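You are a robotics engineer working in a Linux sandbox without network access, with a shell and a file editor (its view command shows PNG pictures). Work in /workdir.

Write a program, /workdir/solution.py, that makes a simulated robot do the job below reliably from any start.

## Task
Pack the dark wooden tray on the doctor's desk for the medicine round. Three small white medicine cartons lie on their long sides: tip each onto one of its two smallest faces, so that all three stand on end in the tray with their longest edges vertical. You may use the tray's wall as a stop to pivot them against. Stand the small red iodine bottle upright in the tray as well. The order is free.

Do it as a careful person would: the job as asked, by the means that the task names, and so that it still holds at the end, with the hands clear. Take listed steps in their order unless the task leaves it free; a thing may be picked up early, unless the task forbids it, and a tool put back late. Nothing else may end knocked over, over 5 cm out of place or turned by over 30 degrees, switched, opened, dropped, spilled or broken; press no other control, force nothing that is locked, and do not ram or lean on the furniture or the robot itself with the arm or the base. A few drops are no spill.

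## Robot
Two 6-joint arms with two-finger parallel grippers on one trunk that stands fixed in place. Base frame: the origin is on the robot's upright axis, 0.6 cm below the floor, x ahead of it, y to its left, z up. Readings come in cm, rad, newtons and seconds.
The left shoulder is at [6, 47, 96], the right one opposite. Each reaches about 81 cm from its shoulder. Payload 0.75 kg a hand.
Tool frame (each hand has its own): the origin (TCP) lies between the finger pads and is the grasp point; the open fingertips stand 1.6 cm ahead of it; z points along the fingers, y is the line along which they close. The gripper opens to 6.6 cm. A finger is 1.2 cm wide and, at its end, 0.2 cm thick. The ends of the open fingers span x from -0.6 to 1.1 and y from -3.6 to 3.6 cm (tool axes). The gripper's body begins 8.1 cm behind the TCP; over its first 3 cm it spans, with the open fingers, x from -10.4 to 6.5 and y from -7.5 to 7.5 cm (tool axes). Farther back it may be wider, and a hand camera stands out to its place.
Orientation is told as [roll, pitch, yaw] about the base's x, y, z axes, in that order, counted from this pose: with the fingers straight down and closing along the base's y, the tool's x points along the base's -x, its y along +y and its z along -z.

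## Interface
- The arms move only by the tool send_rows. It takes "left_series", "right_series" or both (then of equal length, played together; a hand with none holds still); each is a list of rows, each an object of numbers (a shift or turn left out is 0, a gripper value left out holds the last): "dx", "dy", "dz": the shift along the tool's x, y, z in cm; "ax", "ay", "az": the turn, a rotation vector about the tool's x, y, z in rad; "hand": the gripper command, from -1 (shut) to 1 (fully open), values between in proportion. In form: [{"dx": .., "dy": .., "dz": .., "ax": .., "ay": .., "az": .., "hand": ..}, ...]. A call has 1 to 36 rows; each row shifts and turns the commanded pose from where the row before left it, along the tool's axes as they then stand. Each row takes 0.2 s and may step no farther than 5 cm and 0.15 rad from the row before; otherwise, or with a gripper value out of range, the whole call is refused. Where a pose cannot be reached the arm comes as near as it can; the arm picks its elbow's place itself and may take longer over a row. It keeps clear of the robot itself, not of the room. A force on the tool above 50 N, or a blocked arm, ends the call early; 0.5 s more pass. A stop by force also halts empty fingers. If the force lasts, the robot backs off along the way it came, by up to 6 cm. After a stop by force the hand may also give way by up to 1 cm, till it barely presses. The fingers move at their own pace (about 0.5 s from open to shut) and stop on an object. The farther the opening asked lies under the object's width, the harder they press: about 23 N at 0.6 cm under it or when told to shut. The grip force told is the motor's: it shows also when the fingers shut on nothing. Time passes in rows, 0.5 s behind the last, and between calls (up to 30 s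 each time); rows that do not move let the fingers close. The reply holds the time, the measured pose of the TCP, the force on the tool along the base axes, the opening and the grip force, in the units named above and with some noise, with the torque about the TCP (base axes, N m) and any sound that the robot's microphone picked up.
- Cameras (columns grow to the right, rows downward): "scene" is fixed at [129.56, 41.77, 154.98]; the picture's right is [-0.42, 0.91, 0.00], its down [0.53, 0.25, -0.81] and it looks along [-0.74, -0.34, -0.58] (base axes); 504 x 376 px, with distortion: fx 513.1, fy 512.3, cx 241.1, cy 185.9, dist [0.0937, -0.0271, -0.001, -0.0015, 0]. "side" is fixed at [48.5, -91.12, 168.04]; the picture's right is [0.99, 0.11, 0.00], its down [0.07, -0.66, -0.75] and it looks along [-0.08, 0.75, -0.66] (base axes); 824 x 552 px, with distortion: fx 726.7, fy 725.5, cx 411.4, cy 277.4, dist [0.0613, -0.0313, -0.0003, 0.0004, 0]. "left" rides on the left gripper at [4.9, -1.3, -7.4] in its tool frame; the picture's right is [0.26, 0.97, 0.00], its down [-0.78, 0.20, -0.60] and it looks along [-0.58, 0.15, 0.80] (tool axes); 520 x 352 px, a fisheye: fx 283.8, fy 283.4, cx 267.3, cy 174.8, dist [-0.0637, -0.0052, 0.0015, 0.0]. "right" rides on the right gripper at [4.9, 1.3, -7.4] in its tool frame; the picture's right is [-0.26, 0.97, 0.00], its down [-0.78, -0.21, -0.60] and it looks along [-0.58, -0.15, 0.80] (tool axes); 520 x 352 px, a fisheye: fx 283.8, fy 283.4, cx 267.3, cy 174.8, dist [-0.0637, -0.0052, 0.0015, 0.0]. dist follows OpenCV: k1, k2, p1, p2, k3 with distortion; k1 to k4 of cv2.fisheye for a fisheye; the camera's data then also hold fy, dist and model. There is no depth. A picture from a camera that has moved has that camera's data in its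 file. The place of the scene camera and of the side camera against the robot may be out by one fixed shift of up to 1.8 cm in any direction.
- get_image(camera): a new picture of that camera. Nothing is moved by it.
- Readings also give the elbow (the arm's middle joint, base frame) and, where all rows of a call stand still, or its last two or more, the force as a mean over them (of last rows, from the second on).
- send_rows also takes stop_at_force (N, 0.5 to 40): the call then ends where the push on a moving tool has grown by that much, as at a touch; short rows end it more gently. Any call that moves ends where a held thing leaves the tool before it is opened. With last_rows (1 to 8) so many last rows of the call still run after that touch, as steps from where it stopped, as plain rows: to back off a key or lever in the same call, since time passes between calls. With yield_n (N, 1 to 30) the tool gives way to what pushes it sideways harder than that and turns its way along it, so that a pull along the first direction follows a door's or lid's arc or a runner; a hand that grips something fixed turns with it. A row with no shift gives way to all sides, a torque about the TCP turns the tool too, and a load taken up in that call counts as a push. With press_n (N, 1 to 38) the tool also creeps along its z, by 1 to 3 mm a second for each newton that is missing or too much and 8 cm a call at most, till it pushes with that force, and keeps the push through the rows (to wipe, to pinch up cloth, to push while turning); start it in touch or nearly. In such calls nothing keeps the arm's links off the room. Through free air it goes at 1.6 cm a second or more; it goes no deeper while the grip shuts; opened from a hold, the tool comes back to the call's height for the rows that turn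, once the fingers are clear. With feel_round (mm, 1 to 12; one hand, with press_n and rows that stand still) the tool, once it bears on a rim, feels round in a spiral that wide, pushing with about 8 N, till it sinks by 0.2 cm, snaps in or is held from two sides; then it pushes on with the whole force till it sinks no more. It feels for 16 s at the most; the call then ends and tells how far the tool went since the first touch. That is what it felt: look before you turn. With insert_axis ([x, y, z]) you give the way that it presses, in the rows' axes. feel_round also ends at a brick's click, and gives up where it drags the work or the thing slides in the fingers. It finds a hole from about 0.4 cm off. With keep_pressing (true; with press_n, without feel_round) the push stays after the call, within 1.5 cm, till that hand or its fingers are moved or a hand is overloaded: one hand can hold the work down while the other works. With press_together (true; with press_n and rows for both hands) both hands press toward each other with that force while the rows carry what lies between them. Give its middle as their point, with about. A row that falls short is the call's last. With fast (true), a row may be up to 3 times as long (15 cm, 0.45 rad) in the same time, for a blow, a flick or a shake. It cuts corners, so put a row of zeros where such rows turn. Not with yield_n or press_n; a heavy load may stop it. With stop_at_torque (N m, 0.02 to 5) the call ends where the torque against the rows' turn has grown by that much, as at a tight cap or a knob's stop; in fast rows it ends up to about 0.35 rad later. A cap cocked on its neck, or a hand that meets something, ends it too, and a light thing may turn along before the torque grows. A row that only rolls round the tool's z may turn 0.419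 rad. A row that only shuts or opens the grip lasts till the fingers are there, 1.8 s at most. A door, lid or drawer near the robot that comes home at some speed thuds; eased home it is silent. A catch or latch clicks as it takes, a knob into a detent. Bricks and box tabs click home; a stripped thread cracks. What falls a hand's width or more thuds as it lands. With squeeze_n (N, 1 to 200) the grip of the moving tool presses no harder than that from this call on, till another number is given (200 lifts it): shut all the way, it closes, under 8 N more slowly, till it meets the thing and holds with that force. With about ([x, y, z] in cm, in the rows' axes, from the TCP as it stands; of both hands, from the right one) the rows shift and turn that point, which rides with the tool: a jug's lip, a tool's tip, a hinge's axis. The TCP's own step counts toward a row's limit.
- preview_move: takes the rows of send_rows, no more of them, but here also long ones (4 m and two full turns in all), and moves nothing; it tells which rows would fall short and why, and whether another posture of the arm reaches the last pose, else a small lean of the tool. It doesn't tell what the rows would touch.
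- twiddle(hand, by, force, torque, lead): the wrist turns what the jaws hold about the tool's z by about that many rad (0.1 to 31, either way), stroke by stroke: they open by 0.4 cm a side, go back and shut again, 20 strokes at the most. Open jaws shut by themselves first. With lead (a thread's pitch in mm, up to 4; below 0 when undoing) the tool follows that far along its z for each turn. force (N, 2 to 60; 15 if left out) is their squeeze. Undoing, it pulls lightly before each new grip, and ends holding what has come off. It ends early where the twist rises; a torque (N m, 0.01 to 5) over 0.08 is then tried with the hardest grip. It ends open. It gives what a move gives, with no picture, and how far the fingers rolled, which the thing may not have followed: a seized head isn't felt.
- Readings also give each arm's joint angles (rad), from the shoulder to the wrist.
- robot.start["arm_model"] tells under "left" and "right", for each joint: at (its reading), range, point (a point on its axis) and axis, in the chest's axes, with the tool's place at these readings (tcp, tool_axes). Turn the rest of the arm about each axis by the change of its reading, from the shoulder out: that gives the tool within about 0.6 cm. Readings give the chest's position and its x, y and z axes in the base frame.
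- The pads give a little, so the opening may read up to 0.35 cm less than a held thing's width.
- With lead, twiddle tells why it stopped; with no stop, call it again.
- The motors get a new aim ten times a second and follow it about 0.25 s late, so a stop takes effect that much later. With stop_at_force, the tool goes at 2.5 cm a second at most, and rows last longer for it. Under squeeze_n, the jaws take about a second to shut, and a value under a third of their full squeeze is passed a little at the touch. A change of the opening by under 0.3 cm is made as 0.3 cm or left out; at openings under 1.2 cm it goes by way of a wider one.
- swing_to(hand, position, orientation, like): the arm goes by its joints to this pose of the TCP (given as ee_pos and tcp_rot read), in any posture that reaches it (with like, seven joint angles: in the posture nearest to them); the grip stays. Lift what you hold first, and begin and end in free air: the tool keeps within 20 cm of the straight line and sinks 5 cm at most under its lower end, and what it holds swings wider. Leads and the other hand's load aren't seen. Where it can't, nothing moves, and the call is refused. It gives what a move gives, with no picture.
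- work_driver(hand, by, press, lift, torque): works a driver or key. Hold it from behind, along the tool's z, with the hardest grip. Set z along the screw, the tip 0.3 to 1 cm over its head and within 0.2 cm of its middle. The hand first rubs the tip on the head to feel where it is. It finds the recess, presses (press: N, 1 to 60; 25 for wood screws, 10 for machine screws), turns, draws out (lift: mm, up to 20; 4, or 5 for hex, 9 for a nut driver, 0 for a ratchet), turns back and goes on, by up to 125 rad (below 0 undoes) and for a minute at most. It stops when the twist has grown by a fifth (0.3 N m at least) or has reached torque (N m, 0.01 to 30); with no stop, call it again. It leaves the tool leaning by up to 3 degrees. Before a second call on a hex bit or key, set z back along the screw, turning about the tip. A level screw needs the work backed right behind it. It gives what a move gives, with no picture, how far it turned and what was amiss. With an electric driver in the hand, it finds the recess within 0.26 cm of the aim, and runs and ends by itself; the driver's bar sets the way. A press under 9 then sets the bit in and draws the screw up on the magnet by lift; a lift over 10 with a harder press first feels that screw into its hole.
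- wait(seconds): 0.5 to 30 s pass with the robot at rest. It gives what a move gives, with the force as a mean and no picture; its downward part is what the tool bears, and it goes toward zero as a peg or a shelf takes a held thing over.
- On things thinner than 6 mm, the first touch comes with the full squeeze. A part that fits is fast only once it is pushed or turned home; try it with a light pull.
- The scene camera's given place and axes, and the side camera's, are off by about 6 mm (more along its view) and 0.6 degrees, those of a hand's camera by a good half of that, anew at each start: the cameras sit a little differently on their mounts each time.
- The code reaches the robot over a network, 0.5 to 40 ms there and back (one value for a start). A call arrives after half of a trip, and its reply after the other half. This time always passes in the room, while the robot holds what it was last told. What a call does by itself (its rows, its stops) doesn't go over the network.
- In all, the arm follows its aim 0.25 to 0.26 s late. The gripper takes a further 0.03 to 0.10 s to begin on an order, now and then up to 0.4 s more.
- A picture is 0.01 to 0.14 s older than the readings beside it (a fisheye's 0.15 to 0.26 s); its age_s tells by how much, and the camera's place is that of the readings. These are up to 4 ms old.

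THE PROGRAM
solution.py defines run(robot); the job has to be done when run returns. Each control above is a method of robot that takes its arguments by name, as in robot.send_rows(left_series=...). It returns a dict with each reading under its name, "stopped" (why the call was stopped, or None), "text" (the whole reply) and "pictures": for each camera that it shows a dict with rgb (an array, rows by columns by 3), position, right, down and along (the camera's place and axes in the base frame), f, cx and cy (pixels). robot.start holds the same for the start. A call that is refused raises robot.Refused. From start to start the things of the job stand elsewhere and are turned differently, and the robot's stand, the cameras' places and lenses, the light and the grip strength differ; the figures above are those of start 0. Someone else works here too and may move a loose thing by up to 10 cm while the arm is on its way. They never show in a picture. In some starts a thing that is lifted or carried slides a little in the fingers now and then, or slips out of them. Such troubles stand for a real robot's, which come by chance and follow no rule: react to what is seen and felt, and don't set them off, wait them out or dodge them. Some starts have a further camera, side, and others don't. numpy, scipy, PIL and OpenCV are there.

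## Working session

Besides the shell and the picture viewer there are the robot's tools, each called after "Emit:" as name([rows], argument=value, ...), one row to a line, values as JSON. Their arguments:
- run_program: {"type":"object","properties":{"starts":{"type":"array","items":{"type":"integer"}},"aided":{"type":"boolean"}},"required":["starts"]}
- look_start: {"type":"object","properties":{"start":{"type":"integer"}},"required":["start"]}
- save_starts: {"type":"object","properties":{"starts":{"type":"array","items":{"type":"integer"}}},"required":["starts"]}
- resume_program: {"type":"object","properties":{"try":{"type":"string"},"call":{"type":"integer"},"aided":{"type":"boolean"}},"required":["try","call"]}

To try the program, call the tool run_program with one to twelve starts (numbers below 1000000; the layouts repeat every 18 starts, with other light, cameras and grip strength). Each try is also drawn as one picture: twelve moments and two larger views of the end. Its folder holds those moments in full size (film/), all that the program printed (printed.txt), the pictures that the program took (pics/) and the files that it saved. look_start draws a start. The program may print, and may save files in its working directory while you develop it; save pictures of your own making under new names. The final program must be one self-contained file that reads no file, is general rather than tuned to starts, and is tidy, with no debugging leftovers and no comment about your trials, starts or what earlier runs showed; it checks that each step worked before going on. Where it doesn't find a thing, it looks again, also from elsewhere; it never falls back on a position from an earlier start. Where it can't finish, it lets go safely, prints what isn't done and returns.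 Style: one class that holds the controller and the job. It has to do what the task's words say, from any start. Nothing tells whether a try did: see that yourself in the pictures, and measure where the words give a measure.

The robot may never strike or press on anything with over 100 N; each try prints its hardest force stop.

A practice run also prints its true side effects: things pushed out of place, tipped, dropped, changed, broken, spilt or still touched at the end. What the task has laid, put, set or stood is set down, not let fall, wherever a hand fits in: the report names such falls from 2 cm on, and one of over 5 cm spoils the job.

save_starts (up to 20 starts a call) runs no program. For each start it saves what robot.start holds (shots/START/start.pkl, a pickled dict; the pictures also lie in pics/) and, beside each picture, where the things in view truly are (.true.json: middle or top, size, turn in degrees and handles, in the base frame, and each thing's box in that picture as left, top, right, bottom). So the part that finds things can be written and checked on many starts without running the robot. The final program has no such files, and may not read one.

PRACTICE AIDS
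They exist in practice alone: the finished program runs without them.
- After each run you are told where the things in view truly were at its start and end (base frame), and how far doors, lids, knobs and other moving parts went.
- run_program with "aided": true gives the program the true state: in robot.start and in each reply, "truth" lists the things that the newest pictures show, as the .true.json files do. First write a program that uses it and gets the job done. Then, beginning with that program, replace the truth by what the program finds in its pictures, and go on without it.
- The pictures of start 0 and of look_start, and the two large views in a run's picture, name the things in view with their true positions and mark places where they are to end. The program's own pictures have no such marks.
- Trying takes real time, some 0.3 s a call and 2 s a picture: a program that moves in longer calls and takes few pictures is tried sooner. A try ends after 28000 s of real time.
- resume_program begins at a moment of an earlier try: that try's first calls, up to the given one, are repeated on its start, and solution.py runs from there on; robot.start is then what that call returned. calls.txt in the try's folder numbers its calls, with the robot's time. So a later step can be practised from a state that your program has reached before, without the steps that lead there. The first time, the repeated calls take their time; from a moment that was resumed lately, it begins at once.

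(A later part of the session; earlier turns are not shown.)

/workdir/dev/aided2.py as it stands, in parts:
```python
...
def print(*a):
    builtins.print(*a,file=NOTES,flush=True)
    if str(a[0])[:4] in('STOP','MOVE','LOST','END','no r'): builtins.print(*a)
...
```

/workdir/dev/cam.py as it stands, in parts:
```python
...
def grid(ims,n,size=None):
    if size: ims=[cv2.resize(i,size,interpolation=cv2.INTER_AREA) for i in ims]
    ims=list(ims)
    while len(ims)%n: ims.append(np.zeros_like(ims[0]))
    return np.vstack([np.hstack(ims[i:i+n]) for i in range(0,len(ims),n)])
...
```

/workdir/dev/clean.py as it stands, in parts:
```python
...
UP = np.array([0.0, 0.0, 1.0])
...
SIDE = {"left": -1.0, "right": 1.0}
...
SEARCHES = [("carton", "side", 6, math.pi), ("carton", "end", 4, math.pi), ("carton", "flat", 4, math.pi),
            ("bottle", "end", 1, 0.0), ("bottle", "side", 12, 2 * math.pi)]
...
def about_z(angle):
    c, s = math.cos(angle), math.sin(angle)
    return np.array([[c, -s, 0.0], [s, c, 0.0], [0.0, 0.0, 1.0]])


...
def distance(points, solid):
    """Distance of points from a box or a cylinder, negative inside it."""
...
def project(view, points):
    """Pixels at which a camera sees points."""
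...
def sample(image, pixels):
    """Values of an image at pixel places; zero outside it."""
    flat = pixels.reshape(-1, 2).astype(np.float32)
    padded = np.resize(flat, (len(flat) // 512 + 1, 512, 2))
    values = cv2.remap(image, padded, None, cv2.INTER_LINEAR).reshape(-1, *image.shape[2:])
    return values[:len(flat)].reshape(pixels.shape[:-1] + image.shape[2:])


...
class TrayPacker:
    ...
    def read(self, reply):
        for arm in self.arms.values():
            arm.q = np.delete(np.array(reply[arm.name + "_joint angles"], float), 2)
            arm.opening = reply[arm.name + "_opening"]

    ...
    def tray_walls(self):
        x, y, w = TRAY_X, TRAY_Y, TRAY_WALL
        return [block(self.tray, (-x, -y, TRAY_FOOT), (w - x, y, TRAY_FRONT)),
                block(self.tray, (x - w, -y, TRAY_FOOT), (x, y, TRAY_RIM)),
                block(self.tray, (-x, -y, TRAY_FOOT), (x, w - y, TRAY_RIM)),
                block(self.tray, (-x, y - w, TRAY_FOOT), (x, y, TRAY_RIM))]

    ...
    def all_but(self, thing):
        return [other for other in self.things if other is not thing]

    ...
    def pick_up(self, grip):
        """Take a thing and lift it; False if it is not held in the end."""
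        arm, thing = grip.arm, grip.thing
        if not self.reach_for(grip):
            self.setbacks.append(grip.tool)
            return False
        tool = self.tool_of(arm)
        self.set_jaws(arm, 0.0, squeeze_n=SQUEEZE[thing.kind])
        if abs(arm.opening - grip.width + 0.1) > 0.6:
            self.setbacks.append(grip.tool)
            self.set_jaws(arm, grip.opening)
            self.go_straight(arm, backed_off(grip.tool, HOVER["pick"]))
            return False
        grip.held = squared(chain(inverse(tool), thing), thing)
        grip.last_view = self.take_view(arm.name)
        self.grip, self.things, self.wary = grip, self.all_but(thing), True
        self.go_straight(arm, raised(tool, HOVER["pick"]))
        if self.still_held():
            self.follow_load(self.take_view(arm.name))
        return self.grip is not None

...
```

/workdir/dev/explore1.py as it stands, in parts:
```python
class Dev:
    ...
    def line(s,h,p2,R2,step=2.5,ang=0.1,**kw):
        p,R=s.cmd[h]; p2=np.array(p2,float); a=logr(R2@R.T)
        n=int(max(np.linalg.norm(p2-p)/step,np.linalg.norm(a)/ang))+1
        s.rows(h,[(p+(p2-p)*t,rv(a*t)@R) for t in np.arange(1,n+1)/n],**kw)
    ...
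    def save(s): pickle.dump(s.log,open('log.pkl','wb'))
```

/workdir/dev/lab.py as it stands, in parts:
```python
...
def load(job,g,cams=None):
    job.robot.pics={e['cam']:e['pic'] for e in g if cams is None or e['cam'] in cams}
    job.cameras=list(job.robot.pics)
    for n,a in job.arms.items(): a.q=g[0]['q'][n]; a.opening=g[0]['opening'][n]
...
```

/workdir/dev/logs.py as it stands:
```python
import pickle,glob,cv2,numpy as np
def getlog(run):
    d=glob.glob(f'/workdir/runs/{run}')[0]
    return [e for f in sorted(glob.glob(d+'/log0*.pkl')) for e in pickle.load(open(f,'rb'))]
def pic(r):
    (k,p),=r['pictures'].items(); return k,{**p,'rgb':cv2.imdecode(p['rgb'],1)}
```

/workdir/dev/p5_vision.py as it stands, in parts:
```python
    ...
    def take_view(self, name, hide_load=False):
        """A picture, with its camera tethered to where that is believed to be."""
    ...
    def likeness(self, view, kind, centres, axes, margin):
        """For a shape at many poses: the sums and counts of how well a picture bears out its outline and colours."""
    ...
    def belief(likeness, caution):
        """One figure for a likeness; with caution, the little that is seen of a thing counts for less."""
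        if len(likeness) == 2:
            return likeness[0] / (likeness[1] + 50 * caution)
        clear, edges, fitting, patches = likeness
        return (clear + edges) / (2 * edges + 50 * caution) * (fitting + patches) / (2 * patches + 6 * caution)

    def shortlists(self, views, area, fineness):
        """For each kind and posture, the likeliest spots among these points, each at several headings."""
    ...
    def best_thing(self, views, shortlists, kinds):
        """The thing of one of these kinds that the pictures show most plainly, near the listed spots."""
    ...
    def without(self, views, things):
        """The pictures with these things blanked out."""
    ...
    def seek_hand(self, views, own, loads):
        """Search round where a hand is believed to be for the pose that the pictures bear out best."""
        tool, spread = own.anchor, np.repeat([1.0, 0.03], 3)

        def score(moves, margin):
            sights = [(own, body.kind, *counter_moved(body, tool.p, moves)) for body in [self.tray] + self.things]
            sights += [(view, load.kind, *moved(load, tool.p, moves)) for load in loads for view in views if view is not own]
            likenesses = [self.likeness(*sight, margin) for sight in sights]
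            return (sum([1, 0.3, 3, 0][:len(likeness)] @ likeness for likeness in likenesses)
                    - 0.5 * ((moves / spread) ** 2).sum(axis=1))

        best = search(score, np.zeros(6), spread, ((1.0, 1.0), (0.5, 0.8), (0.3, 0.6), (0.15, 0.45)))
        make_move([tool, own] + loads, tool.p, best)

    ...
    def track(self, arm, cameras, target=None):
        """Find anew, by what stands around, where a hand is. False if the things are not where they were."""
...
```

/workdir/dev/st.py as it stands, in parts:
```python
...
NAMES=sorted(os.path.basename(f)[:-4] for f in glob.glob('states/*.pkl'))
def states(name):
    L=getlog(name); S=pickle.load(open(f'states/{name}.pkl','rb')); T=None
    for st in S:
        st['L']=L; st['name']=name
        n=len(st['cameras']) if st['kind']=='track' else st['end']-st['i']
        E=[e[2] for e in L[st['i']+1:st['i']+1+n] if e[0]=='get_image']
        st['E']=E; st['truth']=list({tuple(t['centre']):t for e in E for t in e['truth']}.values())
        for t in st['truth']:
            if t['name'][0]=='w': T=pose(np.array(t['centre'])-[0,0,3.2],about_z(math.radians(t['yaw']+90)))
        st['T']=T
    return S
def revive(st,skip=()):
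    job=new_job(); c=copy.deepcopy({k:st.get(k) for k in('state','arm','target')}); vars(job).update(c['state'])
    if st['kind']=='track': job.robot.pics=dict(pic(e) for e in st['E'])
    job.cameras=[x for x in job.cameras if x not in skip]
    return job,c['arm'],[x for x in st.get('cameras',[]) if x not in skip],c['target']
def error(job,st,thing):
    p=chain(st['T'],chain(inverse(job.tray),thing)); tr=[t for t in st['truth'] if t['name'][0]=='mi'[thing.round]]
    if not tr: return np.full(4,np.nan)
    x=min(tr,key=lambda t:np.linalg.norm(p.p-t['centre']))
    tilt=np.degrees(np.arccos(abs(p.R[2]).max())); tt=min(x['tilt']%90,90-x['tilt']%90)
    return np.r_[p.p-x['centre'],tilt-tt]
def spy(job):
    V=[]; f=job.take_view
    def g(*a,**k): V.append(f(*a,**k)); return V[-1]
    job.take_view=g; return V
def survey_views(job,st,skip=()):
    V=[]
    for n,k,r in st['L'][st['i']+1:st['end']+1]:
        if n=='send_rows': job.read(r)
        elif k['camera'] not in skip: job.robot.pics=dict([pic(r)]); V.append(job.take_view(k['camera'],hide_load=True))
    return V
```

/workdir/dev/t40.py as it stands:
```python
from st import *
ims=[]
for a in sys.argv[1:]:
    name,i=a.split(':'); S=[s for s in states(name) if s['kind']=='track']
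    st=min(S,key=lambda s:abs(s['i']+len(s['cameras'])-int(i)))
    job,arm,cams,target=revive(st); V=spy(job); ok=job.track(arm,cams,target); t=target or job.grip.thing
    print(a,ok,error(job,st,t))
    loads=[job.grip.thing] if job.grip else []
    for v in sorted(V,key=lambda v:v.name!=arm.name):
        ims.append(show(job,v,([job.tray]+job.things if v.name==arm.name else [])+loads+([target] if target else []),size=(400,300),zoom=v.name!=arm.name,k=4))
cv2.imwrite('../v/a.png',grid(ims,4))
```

View /workdir/v/a.png

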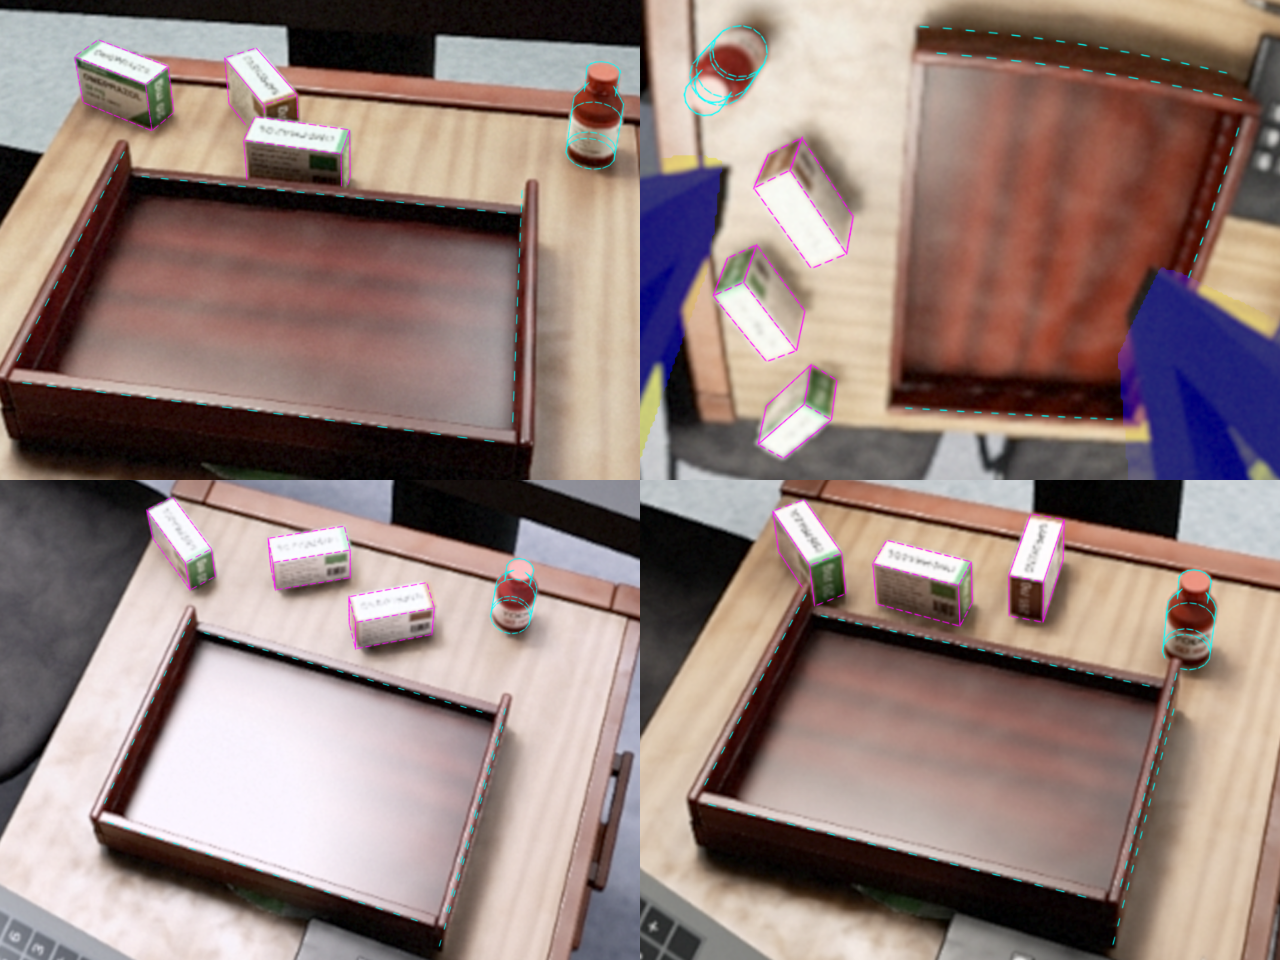

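```bash
cd /workdir/dev; cat > t44.py <<'E'
from st import *
skip=sys.argv[1].split(',')[1:]
def one(name):
    out=[]
    for st in [s for s in states(name) if s['kind']=='track' and s['state']['grip']]:
        job,arm,cams,_=revive(st,skip+['side']*(name=='015_start26')); t=job.grip.thing; E=[]
        f=job.seek_hand
        def g(*a): E.append(error(job,st,t)); f(*a); E.append(error(job,st,t))
        job.seek_hand=g; ok=job.track(arm,cams); E.append(error(job,st,t))
        out.append((name,st['i'],t.kind,np.array(E),ok))
    return out
with Pool(2) as p: R=sum(p.map(one,NAMES),[])
for kind in ('carton','bottle'):
    E=np.array([r[3] for r in R if r[2]==kind]); print(kind,len(E),'alarms',sum(not r[4] for r in R if r[2]==kind))
    for k,n in enumerate(('prior','seek','fit')): print('  ',n,'rms',np.sqrt((E[:,k]**2).mean(0)),'max',abs(E[:,k]).max(0))
for r in R:
    if np.linalg.norm(r[3][2,:3])>0.8: print(r[:3],r[3][:,:3].round(1).tolist())
E
time python t44.py x; python t44.py x,side
```

```text
carton 50 alarms 2
   prior rms [0.85 0.5  0.45 1.17] max [1.9  1.09 1.2  4.6 ]
   seek rms [0.25 0.32 0.36 1.41] max [0.69 0.96 0.81 3.67]
   fit rms [0.13 0.17 0.24 0.86] max [0.42 0.57 0.62 2.  ]
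bottle 15 alarms 0
   prior rms [0.88 0.22 0.36 0.69] max [2.12 0.34 0.73 1.56]
   seek rms [0.36 0.38 0.82 1.62] max [0.78 0.74 2.2  4.23]
   fit rms [0.21 0.29 0.66 1.53] max [0.49 0.59 2.05 5.2 ]
('013_start40', 38, 'carton') [[1.1, 1.1, -0.1], [-0.2, 0.6, -0.0], [0.4, 0.6, 0.5]]
('014_start15', 89, 'bottle') [[1.1, 0.2, -0.5], [0.1, 0.4, 1.3], [-0.1, 0.4, 0.9]]
('015_start43', 85, 'bottle') [[1.3, -0.0, -0.3], [0.2, -0.2, -1.1], [0.2, -0.2, -0.8]]
('015_start7', 137, 'bottle') [[0.3, 0.3, -0.1], [-0.0, 0.4, -2.2], [0.1, 0.4, -2.1]]
carton 50 alarms 4
   prior rms [0.85 0.5  0.45 1.17] max [1.9  1.09 1.2  4.6 ]
   seek rms [0.28 0.4  0.34 1.45] max [0.77 1.34 0.9  3.89]
   fit rms [0.18 0.18 0.27 0.95] max [0.62 0.68 0.65 3.15]
bottle 15 alarms 0
   prior rms [0.88 0.22 0.36 0.69] max [2.12 0.34 0.73 1.56]
   seek rms [0.42 0.79 0.77 1.88] max [1.04 1.89 1.82 3.12]
   fit rms [0.45 0.49 0.77 1.1 ] max [1.26 1.23 2.15 3.49]
('013_start40', 38, 'carton') [[1.1, 1.1, -0.1], [-0.1, 0.6, 0.5], [0.6, 0.7, 0.5]]
('013_start40', 190, 'bottle') [[0.3, 0.3, -0.7], [1.0, 1.9, 1.2], [1.3, 1.2, 1.3]]
('014_start21', 36, 'bottle') [[2.1, 0.3, 0.2], [-0.5, 0.2, -0.3], [0.6, 0.4, -0.7]]
('015_start3', 214, 'bottle') [[0.4, -0.1, -0.5], [0.5, 1.0, -0.3], [0.6, 0.4, 0.3]]
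('015_start43', 85, 'bottle') [[1.3, -0.0, -0.3], [0.2, -0.2, -1.2], [0.3, -0.1, -1.0]]
('015_start7', 137, 'bottle') [[0.3, 0.3, -0.1], [0.1, 0.4, -1.8], [0.0, 0.6, -2.1]]
real	0m17.002s
user	0m29.585s
sys	0m2.498s
```

```bash
cd /workdir/dev; cat > try.sh <<'E'
#!/bin/bash
# usage: try.sh file 'old' 'new' cmd...
f=$1; cp $f /tmp/keep_$f
python - "$1" "$2" "$3" <<'P'
import sys
f,a,b=sys.argv[1:]; s=open(f).read(); assert a in s,a; open(f,'w').write(s.replace(a,b))
P
shift 3; "$@"; cp /tmp/keep_$f $f
E
chmod +x try.sh; both(){ python t44.py x | grep -v -e prior -e seek | cut -c1-120; python t44.py x,side| grep -v -e prior -e seek| cut -c1-120; }; export -f both
echo prior; ./try.sh p5_vision.py '0.5 * ((moves / spread) ** 2)' '2 * ((moves / spread / [1,.6,.5,1,1,1]) ** 2)' bash -c both
echo fingers; ./try.sh p5_vision.py 'for part in parts[:len(self.body)]]' 'for part in parts[:len(self.body)]] + parts[len(self.body):]' bash -c both
```

```text
prior
carton 50 alarms 3
   fit rms [0.13 0.17 0.23 0.94] max [0.42 0.57 0.63 2.2 ]
bottle 15 alarms 0
   fit rms [0.16 0.17 0.3  1.31] max [0.4  0.39 0.83 4.12]
('013_start40', 38, 'carton') [[1.1, 1.1, -0.1], [0.4, 0.6, 0.2], [0.4, 0.6, 0.5]]
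('015_start43', 85, 'bottle') [[1.3, -0.0, -0.3], [0.1, -0.3, -1.2], [0.2, -0.1, -0.8]]
carton 50 alarms 4
   fit rms [0.19 0.18 0.27 1.  ] max [0.62 0.67 0.65 3.13]
bottle 15 alarms 0
   fit rms [0.37 0.3  0.34 1.19] max [1.09 0.61 0.78 3.85]
('013_start40', 38, 'carton') [[1.1, 1.1, -0.1], [0.6, 1.0, 0.2], [0.6, 0.7, 0.5]]
('014_start21', 36, 'bottle') [[2.1, 0.3, 0.2], [0.3, -0.1, 0.0], [1.1, 0.5, -0.8]]
fingers
carton 50 alarms 2
   fit rms [0.15 0.18 0.26 0.95] max [0.41 0.57 0.62 2.67]
bottle 15 alarms 0
   fit rms [0.41 0.43 0.77 1.09] max [1.41 1.3  2.09 3.31]
('013_start40', 38, 'carton') [[1.1, 1.1, -0.1], [0.5, 0.5, 0.1], [0.4, 0.6, 0.5]]
('013_start40', 190, 'bottle') [[0.3, 0.3, -0.7], [1.7, 1.6, 1.3], [1.4, 1.3, 1.4]]
('014_start21', 36, 'bottle') [[2.1, 0.3, 0.2], [-0.3, 0.2, -0.2], [0.5, 0.5, -0.7]]
('015_start43', 85, 'bottle') [[1.3, -0.0, -0.3], [0.0, -0.2, -1.4], [0.1, 0.0, -0.9]]
('015_start44', 36, 'bottle') [[0.8, -0.3, -0.1], [-0.3, 0.2, -0.2], [0.2, 0.5, 0.6]]
('015_start7', 137, 'bottle') [[0.3, 0.3, -0.1], [-0.1, 0.1, -1.8], [-0.1, 0.4, -2.1]]
carton 50 alarms 3
   fit rms [0.21 0.22 0.32 1.01] max [0.69 0.66 0.94 3.05]
bottle 15 alarms 0
   fit rms [0.28 0.27 0.43 1.1 ] max [0.51 0.53 1.18 2.89]
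('013_start40', 38, 'carton') [[1.1, 1.1, -0.1], [0.3, 0.7, 0.4], [0.7, 0.7, 0.4]]
('014_start21', 36, 'bottle') [[2.1, 0.3, 0.2], [-0.6, 0.0, -0.1], [0.5, 0.4, -0.7]]
('015_start3', 35, 'carton') [[1.3, -1.1, -0.5], [-0.4, 0.2, -0.6], [0.0, 0.1, -0.9]]
('015_start43', 85, 'bottle') [[1.3, -0.0, -0.3], [-0.0, -0.5, -1.2], [0.2, -0.1, -1.2]]
```

```bash
cd /workdir/dev; python - <<'E'
s=open('p5_vision.py').read()
s=s.replace("own.anchor, np.repeat([1.0, 0.03], 3)","own.anchor, np.array([1.0, 0.7, 0.55, 0.03, 0.03, 0.03])").replace("- 0.5 * ((moves / spread) ** 2)","- 2 * ((moves / spread) ** 2)")
open('p5_vision.py','w').write(s)
E
cat > t45.py <<'E'
from st import *
def feats(job,V,t,loads):
    clear=job.without(V,job.all_but(t)+loads)
    lk=sum(job.likeness(v,t.kind,t.p[None],t.R[None],0.5) for v in clear)
    near=np.array(list(itertools.product(np.arange(-9,10,1.5),np.arange(-9,10,1.5),[0])))
    global SEARCHES
    import lab; keep=lab.SEARCHES; lab.SEARCHES=[s for s in keep if s[:2]==(t.kind,t.posture)]
    b=job.best_thing(clear,job.shortlists(clear,t.p+near,1),[t.kind]); lab.SEARCHES=keep
    return [job.belief(lk,1.0)[0],job.belief(lk,0.01)[0],lk[1,0],b.belief,np.linalg.norm(b.p-t.p)]
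def one(name):
    out=[]; rng=np.random.default_rng(len(name)+int(name[9:]))
    for st in [s for s in states(name) if s['kind']=='track' and len(s['cameras'])>1]:
      for skip in ([],['side']):
        for mode in (0,1):
            job,arm,cams,target=revive(st,skip+['side']*(name=='015_start26')); loads=[job.grip.thing] if job.grip else []
            if max(np.linalg.norm(error(job,st,t)[:2]) for t in job.things)>1: continue
            vic=None;d=0
            if mode:
                vic=target or job.things[rng.integers(3)]
                for _ in range(100):
                    d=rng.uniform(1.5,8); p=vic.p+d*about_z(rng.uniform(0,7))[0]
                    if min(np.linalg.norm((p-o.p)[:2]) for o in job.all_but(vic))>6 and min(distance(p[None]*[1,1,0]+(job.tray.p[2]+2)*UP,w)[0] for w in job.tray_walls())>3: break
                vic.p=p
            V=spy(job); job.track(arm,cams,target)
            for t in job.things:
                if mode==0 or t is vic: out.append([int(name[9:]),st['i'],len(skip),d,t is target,t.round]+feats(job,V,t,loads))
    return out
with Pool(2) as p: R=np.array(sum(p.map(one,NAMES),[]),float)
np.save('/tmp/R.npy',R)
E
time python t45.py; cat > t46.py <<'E'
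import numpy as np,cv2
R=np.load('/tmp/R.npy'); ims=[]
def plot(x,y,sel,xr,yr):
    im=np.full((450,600,3),255,np.uint8); f=lambda a,b:(int((a-xr[0])/(xr[1]-xr[0])*600),int(450-(b-yr[0])/(yr[1]-yr[0])*450))
    for g in np.linspace(*xr,9): cv2.line(im,f(g,yr[0]),f(g,yr[1]),(220,)*3); cv2.putText(im,f'{g:.2f}',(f(g,0)[0],445),0,0.4,0)
    for g in np.linspace(*yr,9): cv2.line(im,f(xr[0],g),f(xr[1],g),(220,)*3); cv2.putText(im,f'{g:.2f}',(0,f(0,g)[1]),0,0.4,0)
    for a,b,r in zip(x[sel],y[sel],R[sel]): cv2.circle(im,f(a,b),3,(0,150,0) if r[3]==0 else (0,0,255) if r[3]>2.5 else (255,0,255),-1 if r[5] else 1)
    return im
for sel in (R[:,4]==1,R[:,4]==0): ims.append(np.hstack([plot(R[:,8],R[:,7],sel,(0,160),(0,0.8)),plot(R[:,9]-R[:,6],R[:,7],sel,(-0.1,0.7),(0,0.8))]))
cv2.imwrite('../v/a.png',np.vstack(ims))
E
python t46.py
```

```text
real	2m16.985s
user	4m16.709s
sys	0m2.949s
```

View /workdir/v/a.png

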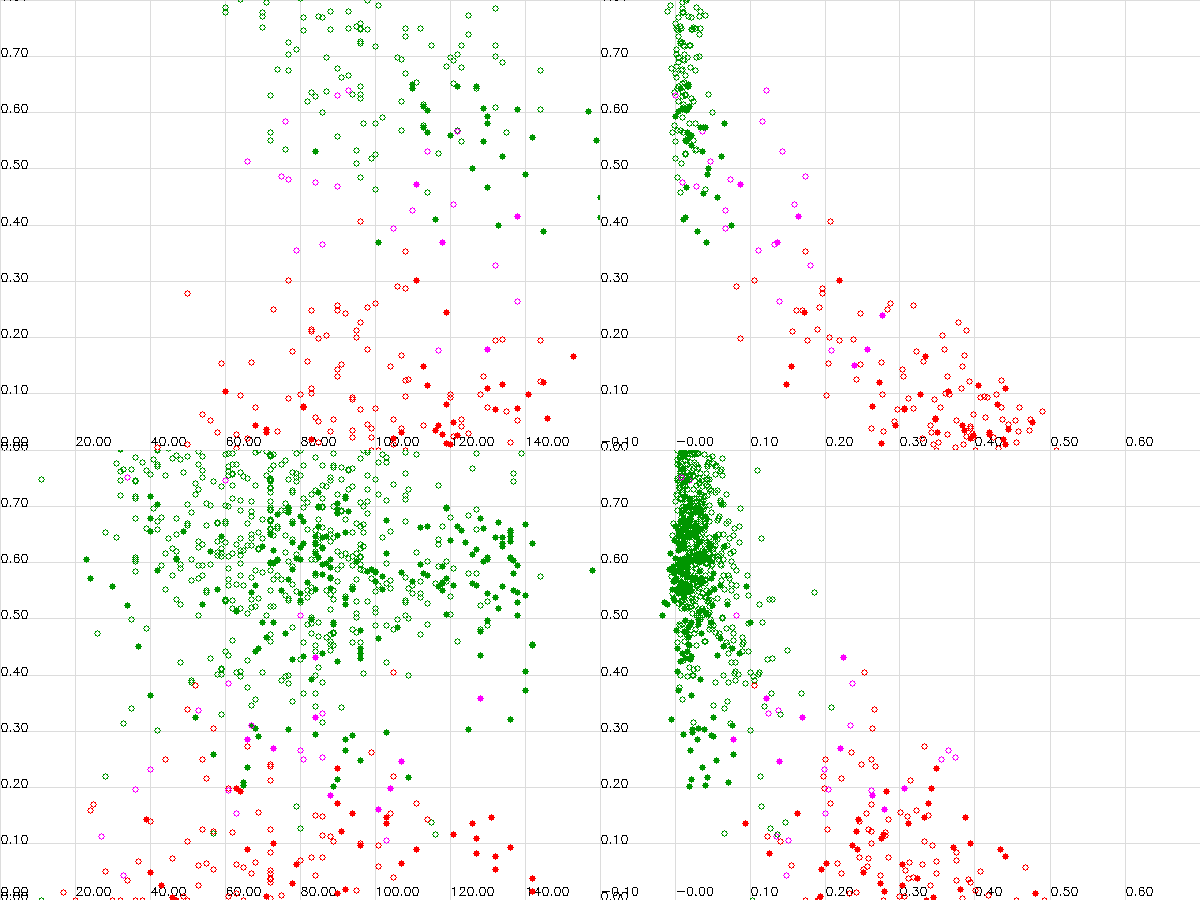

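```bash
cd /workdir/dev; python - <<'E'
import numpy as np
np.set_printoptions(precision=2,suppress=True,linewidth=200)
R=np.load('/tmp/R.npy'); gain=R[:,9]-R[:,6]; d=R[:,3]
for D,G in ((1.0,0.03),(1.2,0.05),(1.2,0.08),(1.5,0.08),(1.5,0.1)):
    al=(R[:,10]>D)&(gain>G)
    print(D,G,[(al[(d==0)&(R[:,4]==t)].sum(),((d==0)&(R[:,4]==t)).sum(),(~al[(d>2.5)&(R[:,4]==t)]).sum(),(~al[(d>0)&(d<2.5)&(R[:,4]==t)]).sum()) for t in (1,0)])
al=(R[:,10]>1.2)&(gain>0.05)
print(R[al&(d==0)]); print(R[~al&(d>0)]); print(R[(d==0)&(R[:,7]<0.2)])
E
```

```text
1.0 0.03 [(np.int64(0), np.int64(138), np.int64(0), np.int64(7)), (np.int64(44), np.int64(804), np.int64(0), np.int64(2))]
1.2 0.05 [(np.int64(0), np.int64(138), np.int64(0), np.int64(10)), (np.int64(26), np.int64(804), np.int64(0), np.int64(4))]
1.2 0.08 [(np.int64(0), np.int64(138), np.int64(0), np.int64(12)), (np.int64(12), np.int64(804), np.int64(0), np.int64(5))]
1.5 0.08 [(np.int64(0), np.int64(138), np.int64(0), np.int64(14)), (np.int64(9), np.int64(804), np.int64(0), np.int64(8))]
1.5 0.1 [(np.int64(0), np.int64(138), np.int64(2), np.int64(14)), (np.int64(7), np.int64(804), np.int64(1), np.int64(8))]
[[ 40.   174.     1.     0.     0.     0.     0.35   0.65  67.     0.41   1.23]
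 [ 41.    35.     0.     0.     0.     0.     0.19   0.4   59.     0.27  12.86]
 [ 13.   101.     1.     0.     0.     0.     0.09   0.3   42.     0.19   1.87]
 [ 13.   119.     1.     0.     0.     0.     0.16   0.39  51.     0.23   1.46]
 [ 13.   202.     1.     0.     0.     0.     0.05   0.22  28.     0.16   7.16]
 [ 13.   218.     1.     0.     0.     0.     0.08   0.31  33.     0.16   7.71]
 [ 15.   135.     1.     0.     0.     0.     0.09   0.17  79.     0.2    1.22]
 [ 15.   135.     1.     0.     0.     0.     0.     0.    11.     0.1    3.08]
 [ 15.   159.     1.     0.     0.     0.     0.07   0.13  80.     0.2    1.53]
 [ 15.   193.     0.     0.     0.     0.     0.23   0.44  84.     0.32   1.27]
 [ 15.   193.     1.     0.     0.     0.     0.26   0.62  47.     0.33   1.21]
 [ 15.   215.     1.     0.     0.     0.     0.27   0.65  47.     0.33   1.31]
 [ 15.   232.     1.     0.     0.     0.     0.33   0.63  67.     0.4    1.21]
 [ 22.   136.     0.     0.     0.     1.     0.17   0.25  96.     0.22   2.45]
 [ 22.   136.     1.     0.     0.     1.     0.14   0.26  57.     0.22   2.54]
 [  5.    87.     0.     0.     0.     0.     0.18   0.88  23.     0.25  11.74]
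 [  5.    87.     1.     0.     0.     0.     0.18   0.87  23.     0.25  11.74]
 [  5.   169.     1.     0.     0.     0.     0.27   0.53  67.     0.4    1.36]
 [  3.   114.     0.     0.     0.     0.     0.15   0.39  51.     0.23  11.63]
 [  3.   114.     1.     0.     0.     0.     0.08   0.47  26.     0.14  11.51]
 [ 43.   141.     0.     0.     0.     0.     0.18   0.34  84.     0.3    1.58]
 [ 43.   157.     1.     0.     0.     0.     0.24   0.57  53.     0.31   1.43]
 [ 44.   189.     1.     0.     0.     0.     0.1    0.34  35.     0.17   1.7 ]
 [ 44.   189.     1.     0.     0.     0.     0.05   0.12  57.     0.12   6.02]
 [  7.    20.     0.     0.     0.     0.     0.18   0.4   58.     0.29  10.12]
 [  7.    35.     0.     0.     0.     0.     0.19   0.4   64.     0.3   10.2 ]]
[[ 41.    35.     0.     1.6    0.     1.     0.27   0.36 128.     0.39   1.16]
 [ 13.   153.     1.     1.85   1.     1.     0.27   0.37 118.     0.41   1.16]
 [ 15.   232.     1.     1.51   0.     0.     0.38   0.75  60.     0.4    0.24]
 [ 21.   121.     0.     1.56   1.     0.     0.36   0.57 122.     0.4    0.36]
 [ 22.    68.     0.     1.82   1.     0.     0.28   0.43 110.     0.35   1.11]
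 [ 25.   120.     1.     1.64   1.     1.     0.34   0.47 111.     0.42   0.76]
 [ 26.    20.     1.     1.95   1.     1.     0.31   0.41 138.     0.47   1.15]
 [ 29.    47.     1.     1.81   1.     0.     0.38   0.64  93.     0.5    0.95]
 [  3.    95.     1.     2.26   1.     0.     0.27   0.48  84.     0.28   0.39]
 [  3.   148.     1.     1.7    1.     0.     0.26   0.51  66.     0.31   0.77]
 [ 42.    90.     0.     1.63   0.     0.     0.3    0.51  80.     0.38   1.03]
 [ 43.    20.     1.     2.02   1.     0.     0.37   0.63  90.     0.37   0.68]
 [  7.    69.     0.     1.6    1.     0.     0.28   0.47  90.     0.31   0.92]
 [  7.    86.     1.     1.55   0.     0.     0.15   0.75  34.     0.16   0.82]]
[[ 15.   135.     0.     0.     0.     0.     0.08   0.14 115.     0.23   1.15]
 [ 15.   135.     1.     0.     0.     0.     0.09   0.17  79.     0.2    1.22]
 [ 15.   135.     1.     0.     0.     0.     0.     0.    11.     0.1    3.08]
 [ 15.   159.     0.     0.     0.     0.     0.07   0.12 116.     0.21   1.15]
 [ 15.   159.     1.     0.     0.     0.     0.07   0.13  80.     0.2    1.53]
 [ 44.   189.     1.     0.     0.     0.     0.05   0.12  57.     0.12   6.02]]
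```

```bash
cd /workdir/dev; sed -i 's/(\[job.tray\]+job.things if v.name==arm.name else \[\])+loads+(\[target\] if target else \[\])/[job.tray]+job.things+loads/; s/size=(400,300),zoom=v.name!=arm.name,k=4/size=(500,340),zoom=v.name!=arm.name,k=2/' t40.py; python t40.py 014_start15:139 015_start44:193 014_start22:140;  python - <<'E'
import numpy as np
np.set_printoptions(precision=2,suppress=True,linewidth=200)
R=np.load('/tmp/R.npy'); gain=R[:,9]-R[:,6]; d=R[:,3]; m=gain*np.minimum(R[:,10],2.5)
for t in (1,0):
    s=R[:,4]==t; print(np.sort(m[s&(d==0)])[-12:]); print(np.sort(m[s&(d>2.5)])[:12]); print(np.sort(m[s&(d>0)&(d<2.5)])[:16])
E
```

```text
014_start15:139 False [ 0.01  0.23 -0.15  0.09]
015_start44:193 True [ 0.09  0.2  -0.3   0.29]
014_start22:140 False [-0.07 -0.07 -0.36  1.39]
[0.02 0.02 0.02 0.02 0.02 0.02 0.03 0.03 0.03 0.03 0.04 0.05]
[0.17 0.22 0.27 0.33 0.35 0.37 0.37 0.39 0.41 0.43 0.43 0.44]
[0.   0.   0.01 0.03 0.04 0.07 0.08 0.1  0.12 0.16 0.17 0.18 0.18 0.19 0.19 0.21]
[0.19 0.19 0.19 0.19 0.2  0.2  0.2  0.21 0.26 0.26 0.28 0.28]
[0.24 0.27 0.31 0.32 0.35 0.39 0.41 0.44 0.48 0.48 0.48 0.48]
[0.   0.01 0.08 0.1  0.14 0.17 0.22 0.24 0.27 0.29 0.3  0.32 0.34 0.38 0.38 0.43]
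```

View /workdir/v/a.png

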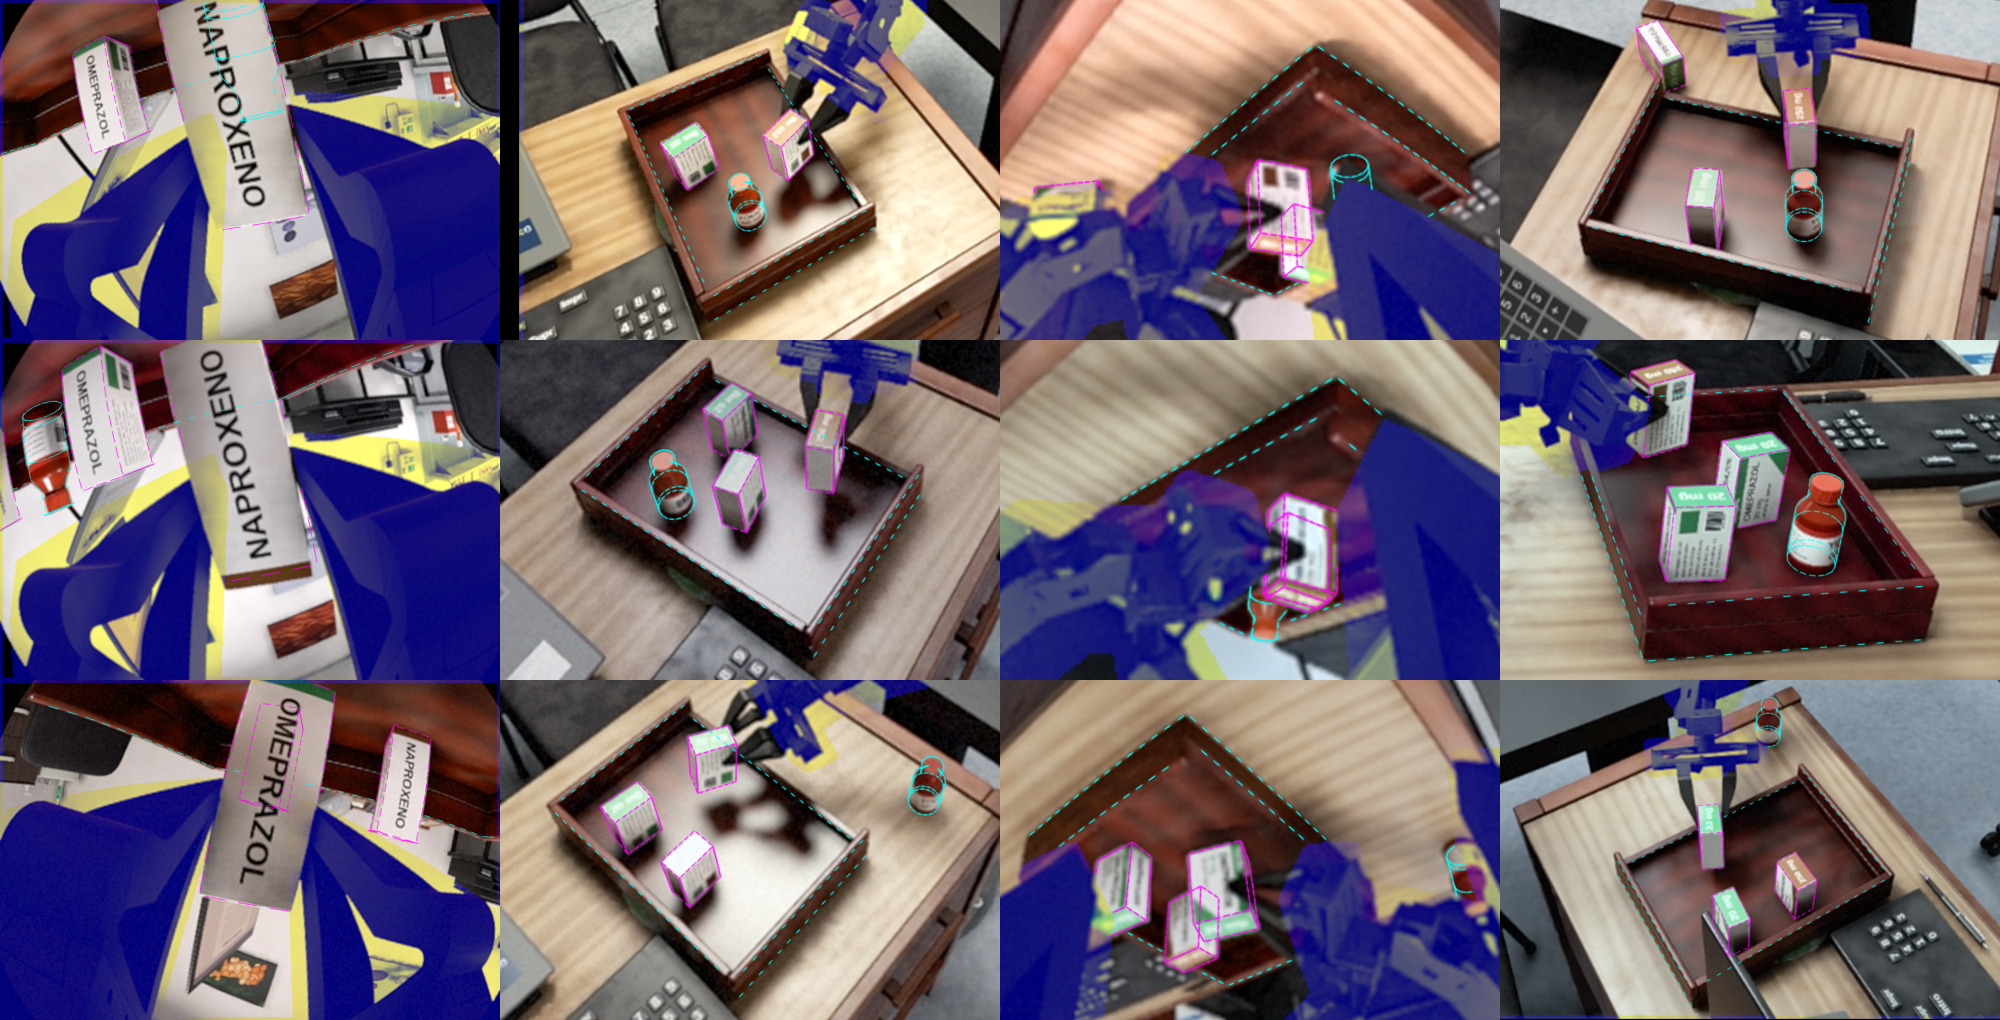

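```bash
cd /workdir/dev; cat > t47.py <<'E'
from st import *
ims=[]
for a in sys.argv[1:]:
    name,i=a.split(':'); S=[s for s in states(name) if s['kind']=='track']
    st=min(S,key=lambda s:abs(s['i']+len(s['cameras'])-int(i)))
    job,arm,cams,target=revive(st); V=spy(job); ok=job.track(arm,cams,target)
    loads=[job.grip.thing] if job.grip else []
    for t in job.things:
        print(t.kind,t.p,[(v.name,job.likeness(v,t.kind,t.p[None],t.R[None],0.5)[:,0].round(0).tolist()) for v in job.without(V,job.all_but(t)+loads)])
    for v in V: ims.append(cv2.resize(np.uint8(np.dstack([127*v.marks[...,0]+127,127*v.marks[...,0]+127,127*np.maximum(v.marks[...,1],v.marks[...,0])+127])*(0.5+0.5*v.free[...,None])),(400,280),interpolation=cv2.INTER_AREA))
cv2.imwrite('../v/a.png',grid(ims,4))
E
python t47.py 014_start15:139 015_start44:193
```

```text
carton [61.24 -7.44 78.75] [('scene', [33.0, 36.0, -0.0, 3.0]), ('right', [13.0, 36.0, -4.0, 4.0]), ('left', [6.0, 7.0, 0.0, 0.0]), ('side', [7.0, 36.0, -1.0, 1.0])]
carton [ 37.28 -20.75  76.08] [('scene', [0.0, 0.0, 0.0, 0.0]), ('right', [0.0, 0.0, 0.0, 0.0]), ('left', [6.0, 11.0, 0.0, 0.0]), ('side', [15.0, 36.0, 1.0, 2.0])]
bottle [58.43  2.88 79.32] [('scene', [26.0, 50.0, -2.0, 6.0]), ('right', [0.0, 0.0, 0.0, 0.0]), ('left', [4.0, 15.0, -2.0, 2.0]), ('side', [32.0, 44.0, -3.0, 6.0])]
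carton [ 51.95 -14.94  79.88] [('scene', [17.0, 31.0, 0.0, 2.0]), ('right', [-1.0, 3.0, -1.0, 1.0]), ('left', [0.0, 0.0, 0.0, 0.0]), ('side', [26.0, 28.0, 3.0, 3.0])]
carton [59.81 -8.75 79.84] [('scene', [-11.0, 32.0, 0.0, 2.0]), ('right', [9.0, 26.0, -3.0, 4.0]), ('left', [0.0, 0.0, 0.0, 0.0]), ('side', [27.0, 28.0, 3.0, 3.0])]
bottle [ 62.42 -16.19  80.21] [('scene', [34.0, 46.0, 1.0, 7.0]), ('right', [26.0, 28.0, 0.0, 8.0]), ('left', [18.0, 20.0, 2.0, 3.0]), ('side', [29.0, 42.0, 6.0, 8.0])]
```

View /workdir/v/a.png

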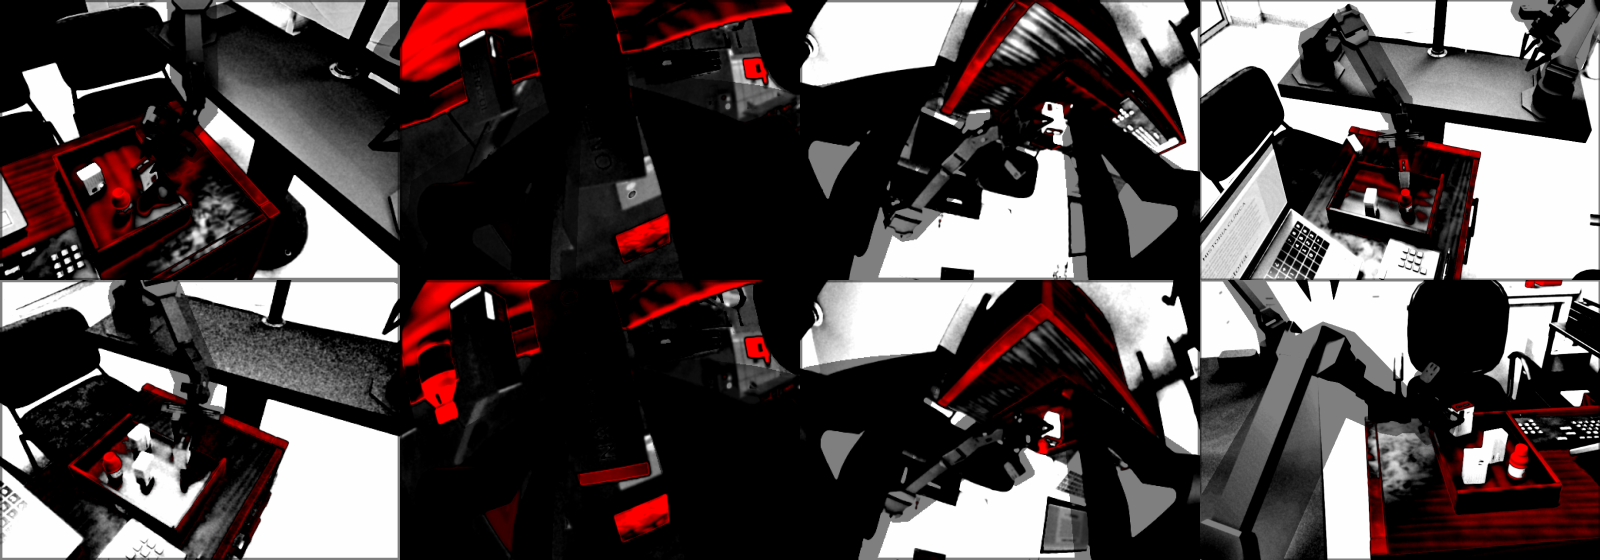

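```bash
cd /workdir/dev; cat > t48.py <<'E'
from st import *
def desk(job,view):
    spots = np.array([(x, y, 0) for x in range(-24, 10) for y in range(-22, 23) if x < -14 or abs(y) > 18])
    colours = sample(view.both, project(view, job.tray.p + spots @ job.tray.R.T)); seen = colours[colours[:, 3] > 0.99]
    return f"{np.median(seen,axis=0)[:3] if len(seen) else ''}{len(seen)}"
for name in NAMES[3:6]:
    for st in states(name)[:5]:
        job,arm,cams,target=revive(st)
        V=survey_views(job,st) if st['kind']=='survey' else [job.take_view(c) for c in cams]
        print(st['kind'][0],*[v.name[:2]+desk(job,v) for v in V if v.name!='side'])
E
python t48.py
```

```text
Traceback (most recent call last):
  File "/workdir/dev/t48.py", line 10, in <module>
    print(st['kind'][0],*[v.name[:2]+desk(job,v) for v in V if v.name!='side'])
                                     ~~~~^^^^^^^
  File "/workdir/dev/t48.py", line 4, in desk
    colours = sample(view.both, project(view, job.tray.p + spots @ job.tray.R.T)); seen = colours[colours[:, 3] > 0.99]
                                              ^^^^^^^^^^
AttributeError: 'NoneType' object has no attribute 'p'
```

```bash
cd /workdir/dev; sed -i 's/\[:5\]/[1:5]/' t48.py; python t48.py
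```

```text
t sc[5.3  0.18 0.4 ]640 ri[5.24 0.16 0.27]246 le[5.14 0.35 0.34]642
t ri[5.1  0.17 0.31]218
t sc[5.38 0.18 0.39]506 ri[3.29 0.15 0.02]3 le[5.19 0.36 0.38]603
s le[5.4  0.28 0.22]642 le[5.35 0.35 0.36]614 le[5.29 0.34 0.34]642 ri[5.25 0.24 0.41]641 ri[5.11 0.28 0.53]622 ri[5.14 0.26 0.47]641 sc[5.4  0.19 0.42]640
t sc[5.18 0.23 0.43]561 ri[5.12 0.14 0.21]642 le[5.18 0.24 0.23]362
t le[5.14 0.28 0.28]259
t sc[5.2  0.22 0.44]519 ri[5.29 0.1  0.18]642 le[ 3.4   0.59 -0.06]59
s le[5.4  0.22 0.1 ]598 le[5.22 0.29 0.29]608 le[5.24 0.29 0.28]621 ri[5.26 0.11 0.22]595 ri[5.03 0.18 0.33]368 ri[5.14 0.11 0.17]642 sc[5.21 0.22 0.44]536
t sc[5.17 0.18 0.3 ]375 ri[5.09 0.21 0.36]629 le[5.17 0.26 0.36]209
t le[5.29 0.23 0.33]207
t sc[5.29 0.15 0.27]473 ri[5.16 0.2  0.37]554 le[3.47 0.81 0.14]14
s le[5.34 0.19 0.2 ]624 le[5.14 0.3  0.51]520 le[5.18 0.28 0.43]634 ri[5.17 0.18 0.27]535 ri[5.05 0.26 0.41]375 ri[5.14 0.2  0.32]628 sc[5.33 0.12 0.25]642
```

```bash
cd /workdir/dev; cat > t49.py <<'E'
from st import *
for name in NAMES:
    L=getlog(name); out=[]
    for i,(n,k,r) in enumerate(L):
        if 'squeeze_n' in k and L[i+1][0]=='get_image':
            a=[x for x in SIDE if x+'_series' in k][0]; d=np.subtract(L[i+2][2][a+'_ee_pos'],r[a+'_ee_pos']); out.append(f"{a[0]}{r[a+'_opening']:.0f}{d.round(1)}")
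    print(name,*out)
for st in states('015_start26')[1:3]+states('015_start26')[8:10]:
    a=st['arm']; print((100*a.lag).round(1).tolist(),a.rising,(100*(a.q-a.command)).round(1))
E
python t49.py
```

```text
013_start40 l3[-0.2  0.2  5.2] r3[ 0.  -0.1  6.6] l3[-0.2  0.3  5.1] l4[-0.3  0.3  5.4]
013_start41 l3[0.  0.3 4.4] r3[-0.2  0.1  5.5] l4[-0.6  0.2  5.6] r3[0.  0.  5.4]
014_start13 r3[-0.5 -0.3  5.4] l3[0.  0.4 5.7] r3[0.1 0.  6.7] l4[-0.2  0.4  5.5] r3[-0.5  0.2  5.8]
014_start15 r3[0.  0.  6.7] l4[-0.5  0.4  5.2] r3[-0.1 -0.2  4.7] r3[-0.3 -0.3  5.3]
014_start21 l4[0.4 0.2 6. ] r3[-0.6 -0.   5.9] r3[-0.7 -0.1  5.9] l3[0.2 0.  5.8]
014_start22 l3[-0.2  0.3  5. ] r3[-0.3 -0.1  5.6] l3[0.  0.1 6.6] l4[-0.2  0.3  5.6]
014_start25 r3[-0.1  0.   5.8] r3[-0.2 -0.3  5.3] l4[-0.4  0.4  5.6] r3[0.  0.4 7.2]
014_start5 l3[-0.4  0.4  4.4] l4[-0.2  0.1  5.9] r3[-0.2 -0.3  5.4] r3[0.1 0.2 6.8]
015_start26 r4[-0.6 -0.3  4.5] r3[-0.4 -0.1  5. ] r4[-0.3 -0.6  4.2] r3[-0.4 -0.2  5.7] r3[-0.3  0.3  6.1]
015_start29 r3[-0.2 -0.1  6. ] r3[-0.2  0.1  6.1] r3[-0.2  0.3  6.3] l4[-0.7 -0.   5.5]
015_start3 r3[-0.6  0.   6.1] l3[0.  0.  6.3] l3[-0.2  0.   6.7] l4[0.3 0.1 6.1]
015_start31 r3[-0.2 -0.2  5.6] l3[0.2 0.5 5.6] r3[-0.4 -0.1  5.5] l4[-0.2  0.1  4.9]
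015_start42 r3[-0.3 -0.3  6.1] l3[-0.4  0.4  5. ] l4[-0.4  0.2  5.5] r3[0.  0.1 6.6]
015_start43 r3[-0.1 -0.1  5.4] l4[-0.4  0.3  5.8] r3[0.  0.  5.5] r3[ 0.1 -0.2  6.3]
015_start44 r4[-0.7 -0.3  4. ] r3[-0.1  0.1  6.2] r3[-0.3 -0.2  5.9] r3[-0.3 -0.4  5. ]
015_start7 r3[-0.1 -0.1  5.6] r3[-0.2  0.   5.7] l4[-0.2  0.4  5.4] r3[-0.2 -0.1  6.6]
[[0.5, 0.8, 1.2, -1.0, 0.3, 0.6], [-0.2, -1.1, -0.7, -1.4, -0.3, 0.0]] [1 1 0 1 0 0] [-0.2 -1.1  1.2 -1.4  0.3  0.6]
[[0.5, 0.8, 1.1, -0.6, 0.4, 0.6], [-0.4, -0.9, -0.7, -1.4, -0.3, -0.4]] [1 1 0 0 0 1] [-0.4 -0.9  1.1 -0.6  0.4 -0.4]
[[-0.8, -0.8, 0.4, -0.2, 0.9, -0.4], [-0.1, -1.7, 0.5, 1.0, -1.0, -0.3]] [1 1 0 0 0 1] [-0.1 -1.7  0.4 -0.2  0.9 -0.3]
[[0.3, 0.3, -0.6, -0.2, 0.5, 0.5], [-0.1, -1.3, -1.0, -0.2, -0.0, -0.3]] [0 0 1 1 1 0] [ 0.2  0.3 -1.  -0.2 -0.   0.5]
```

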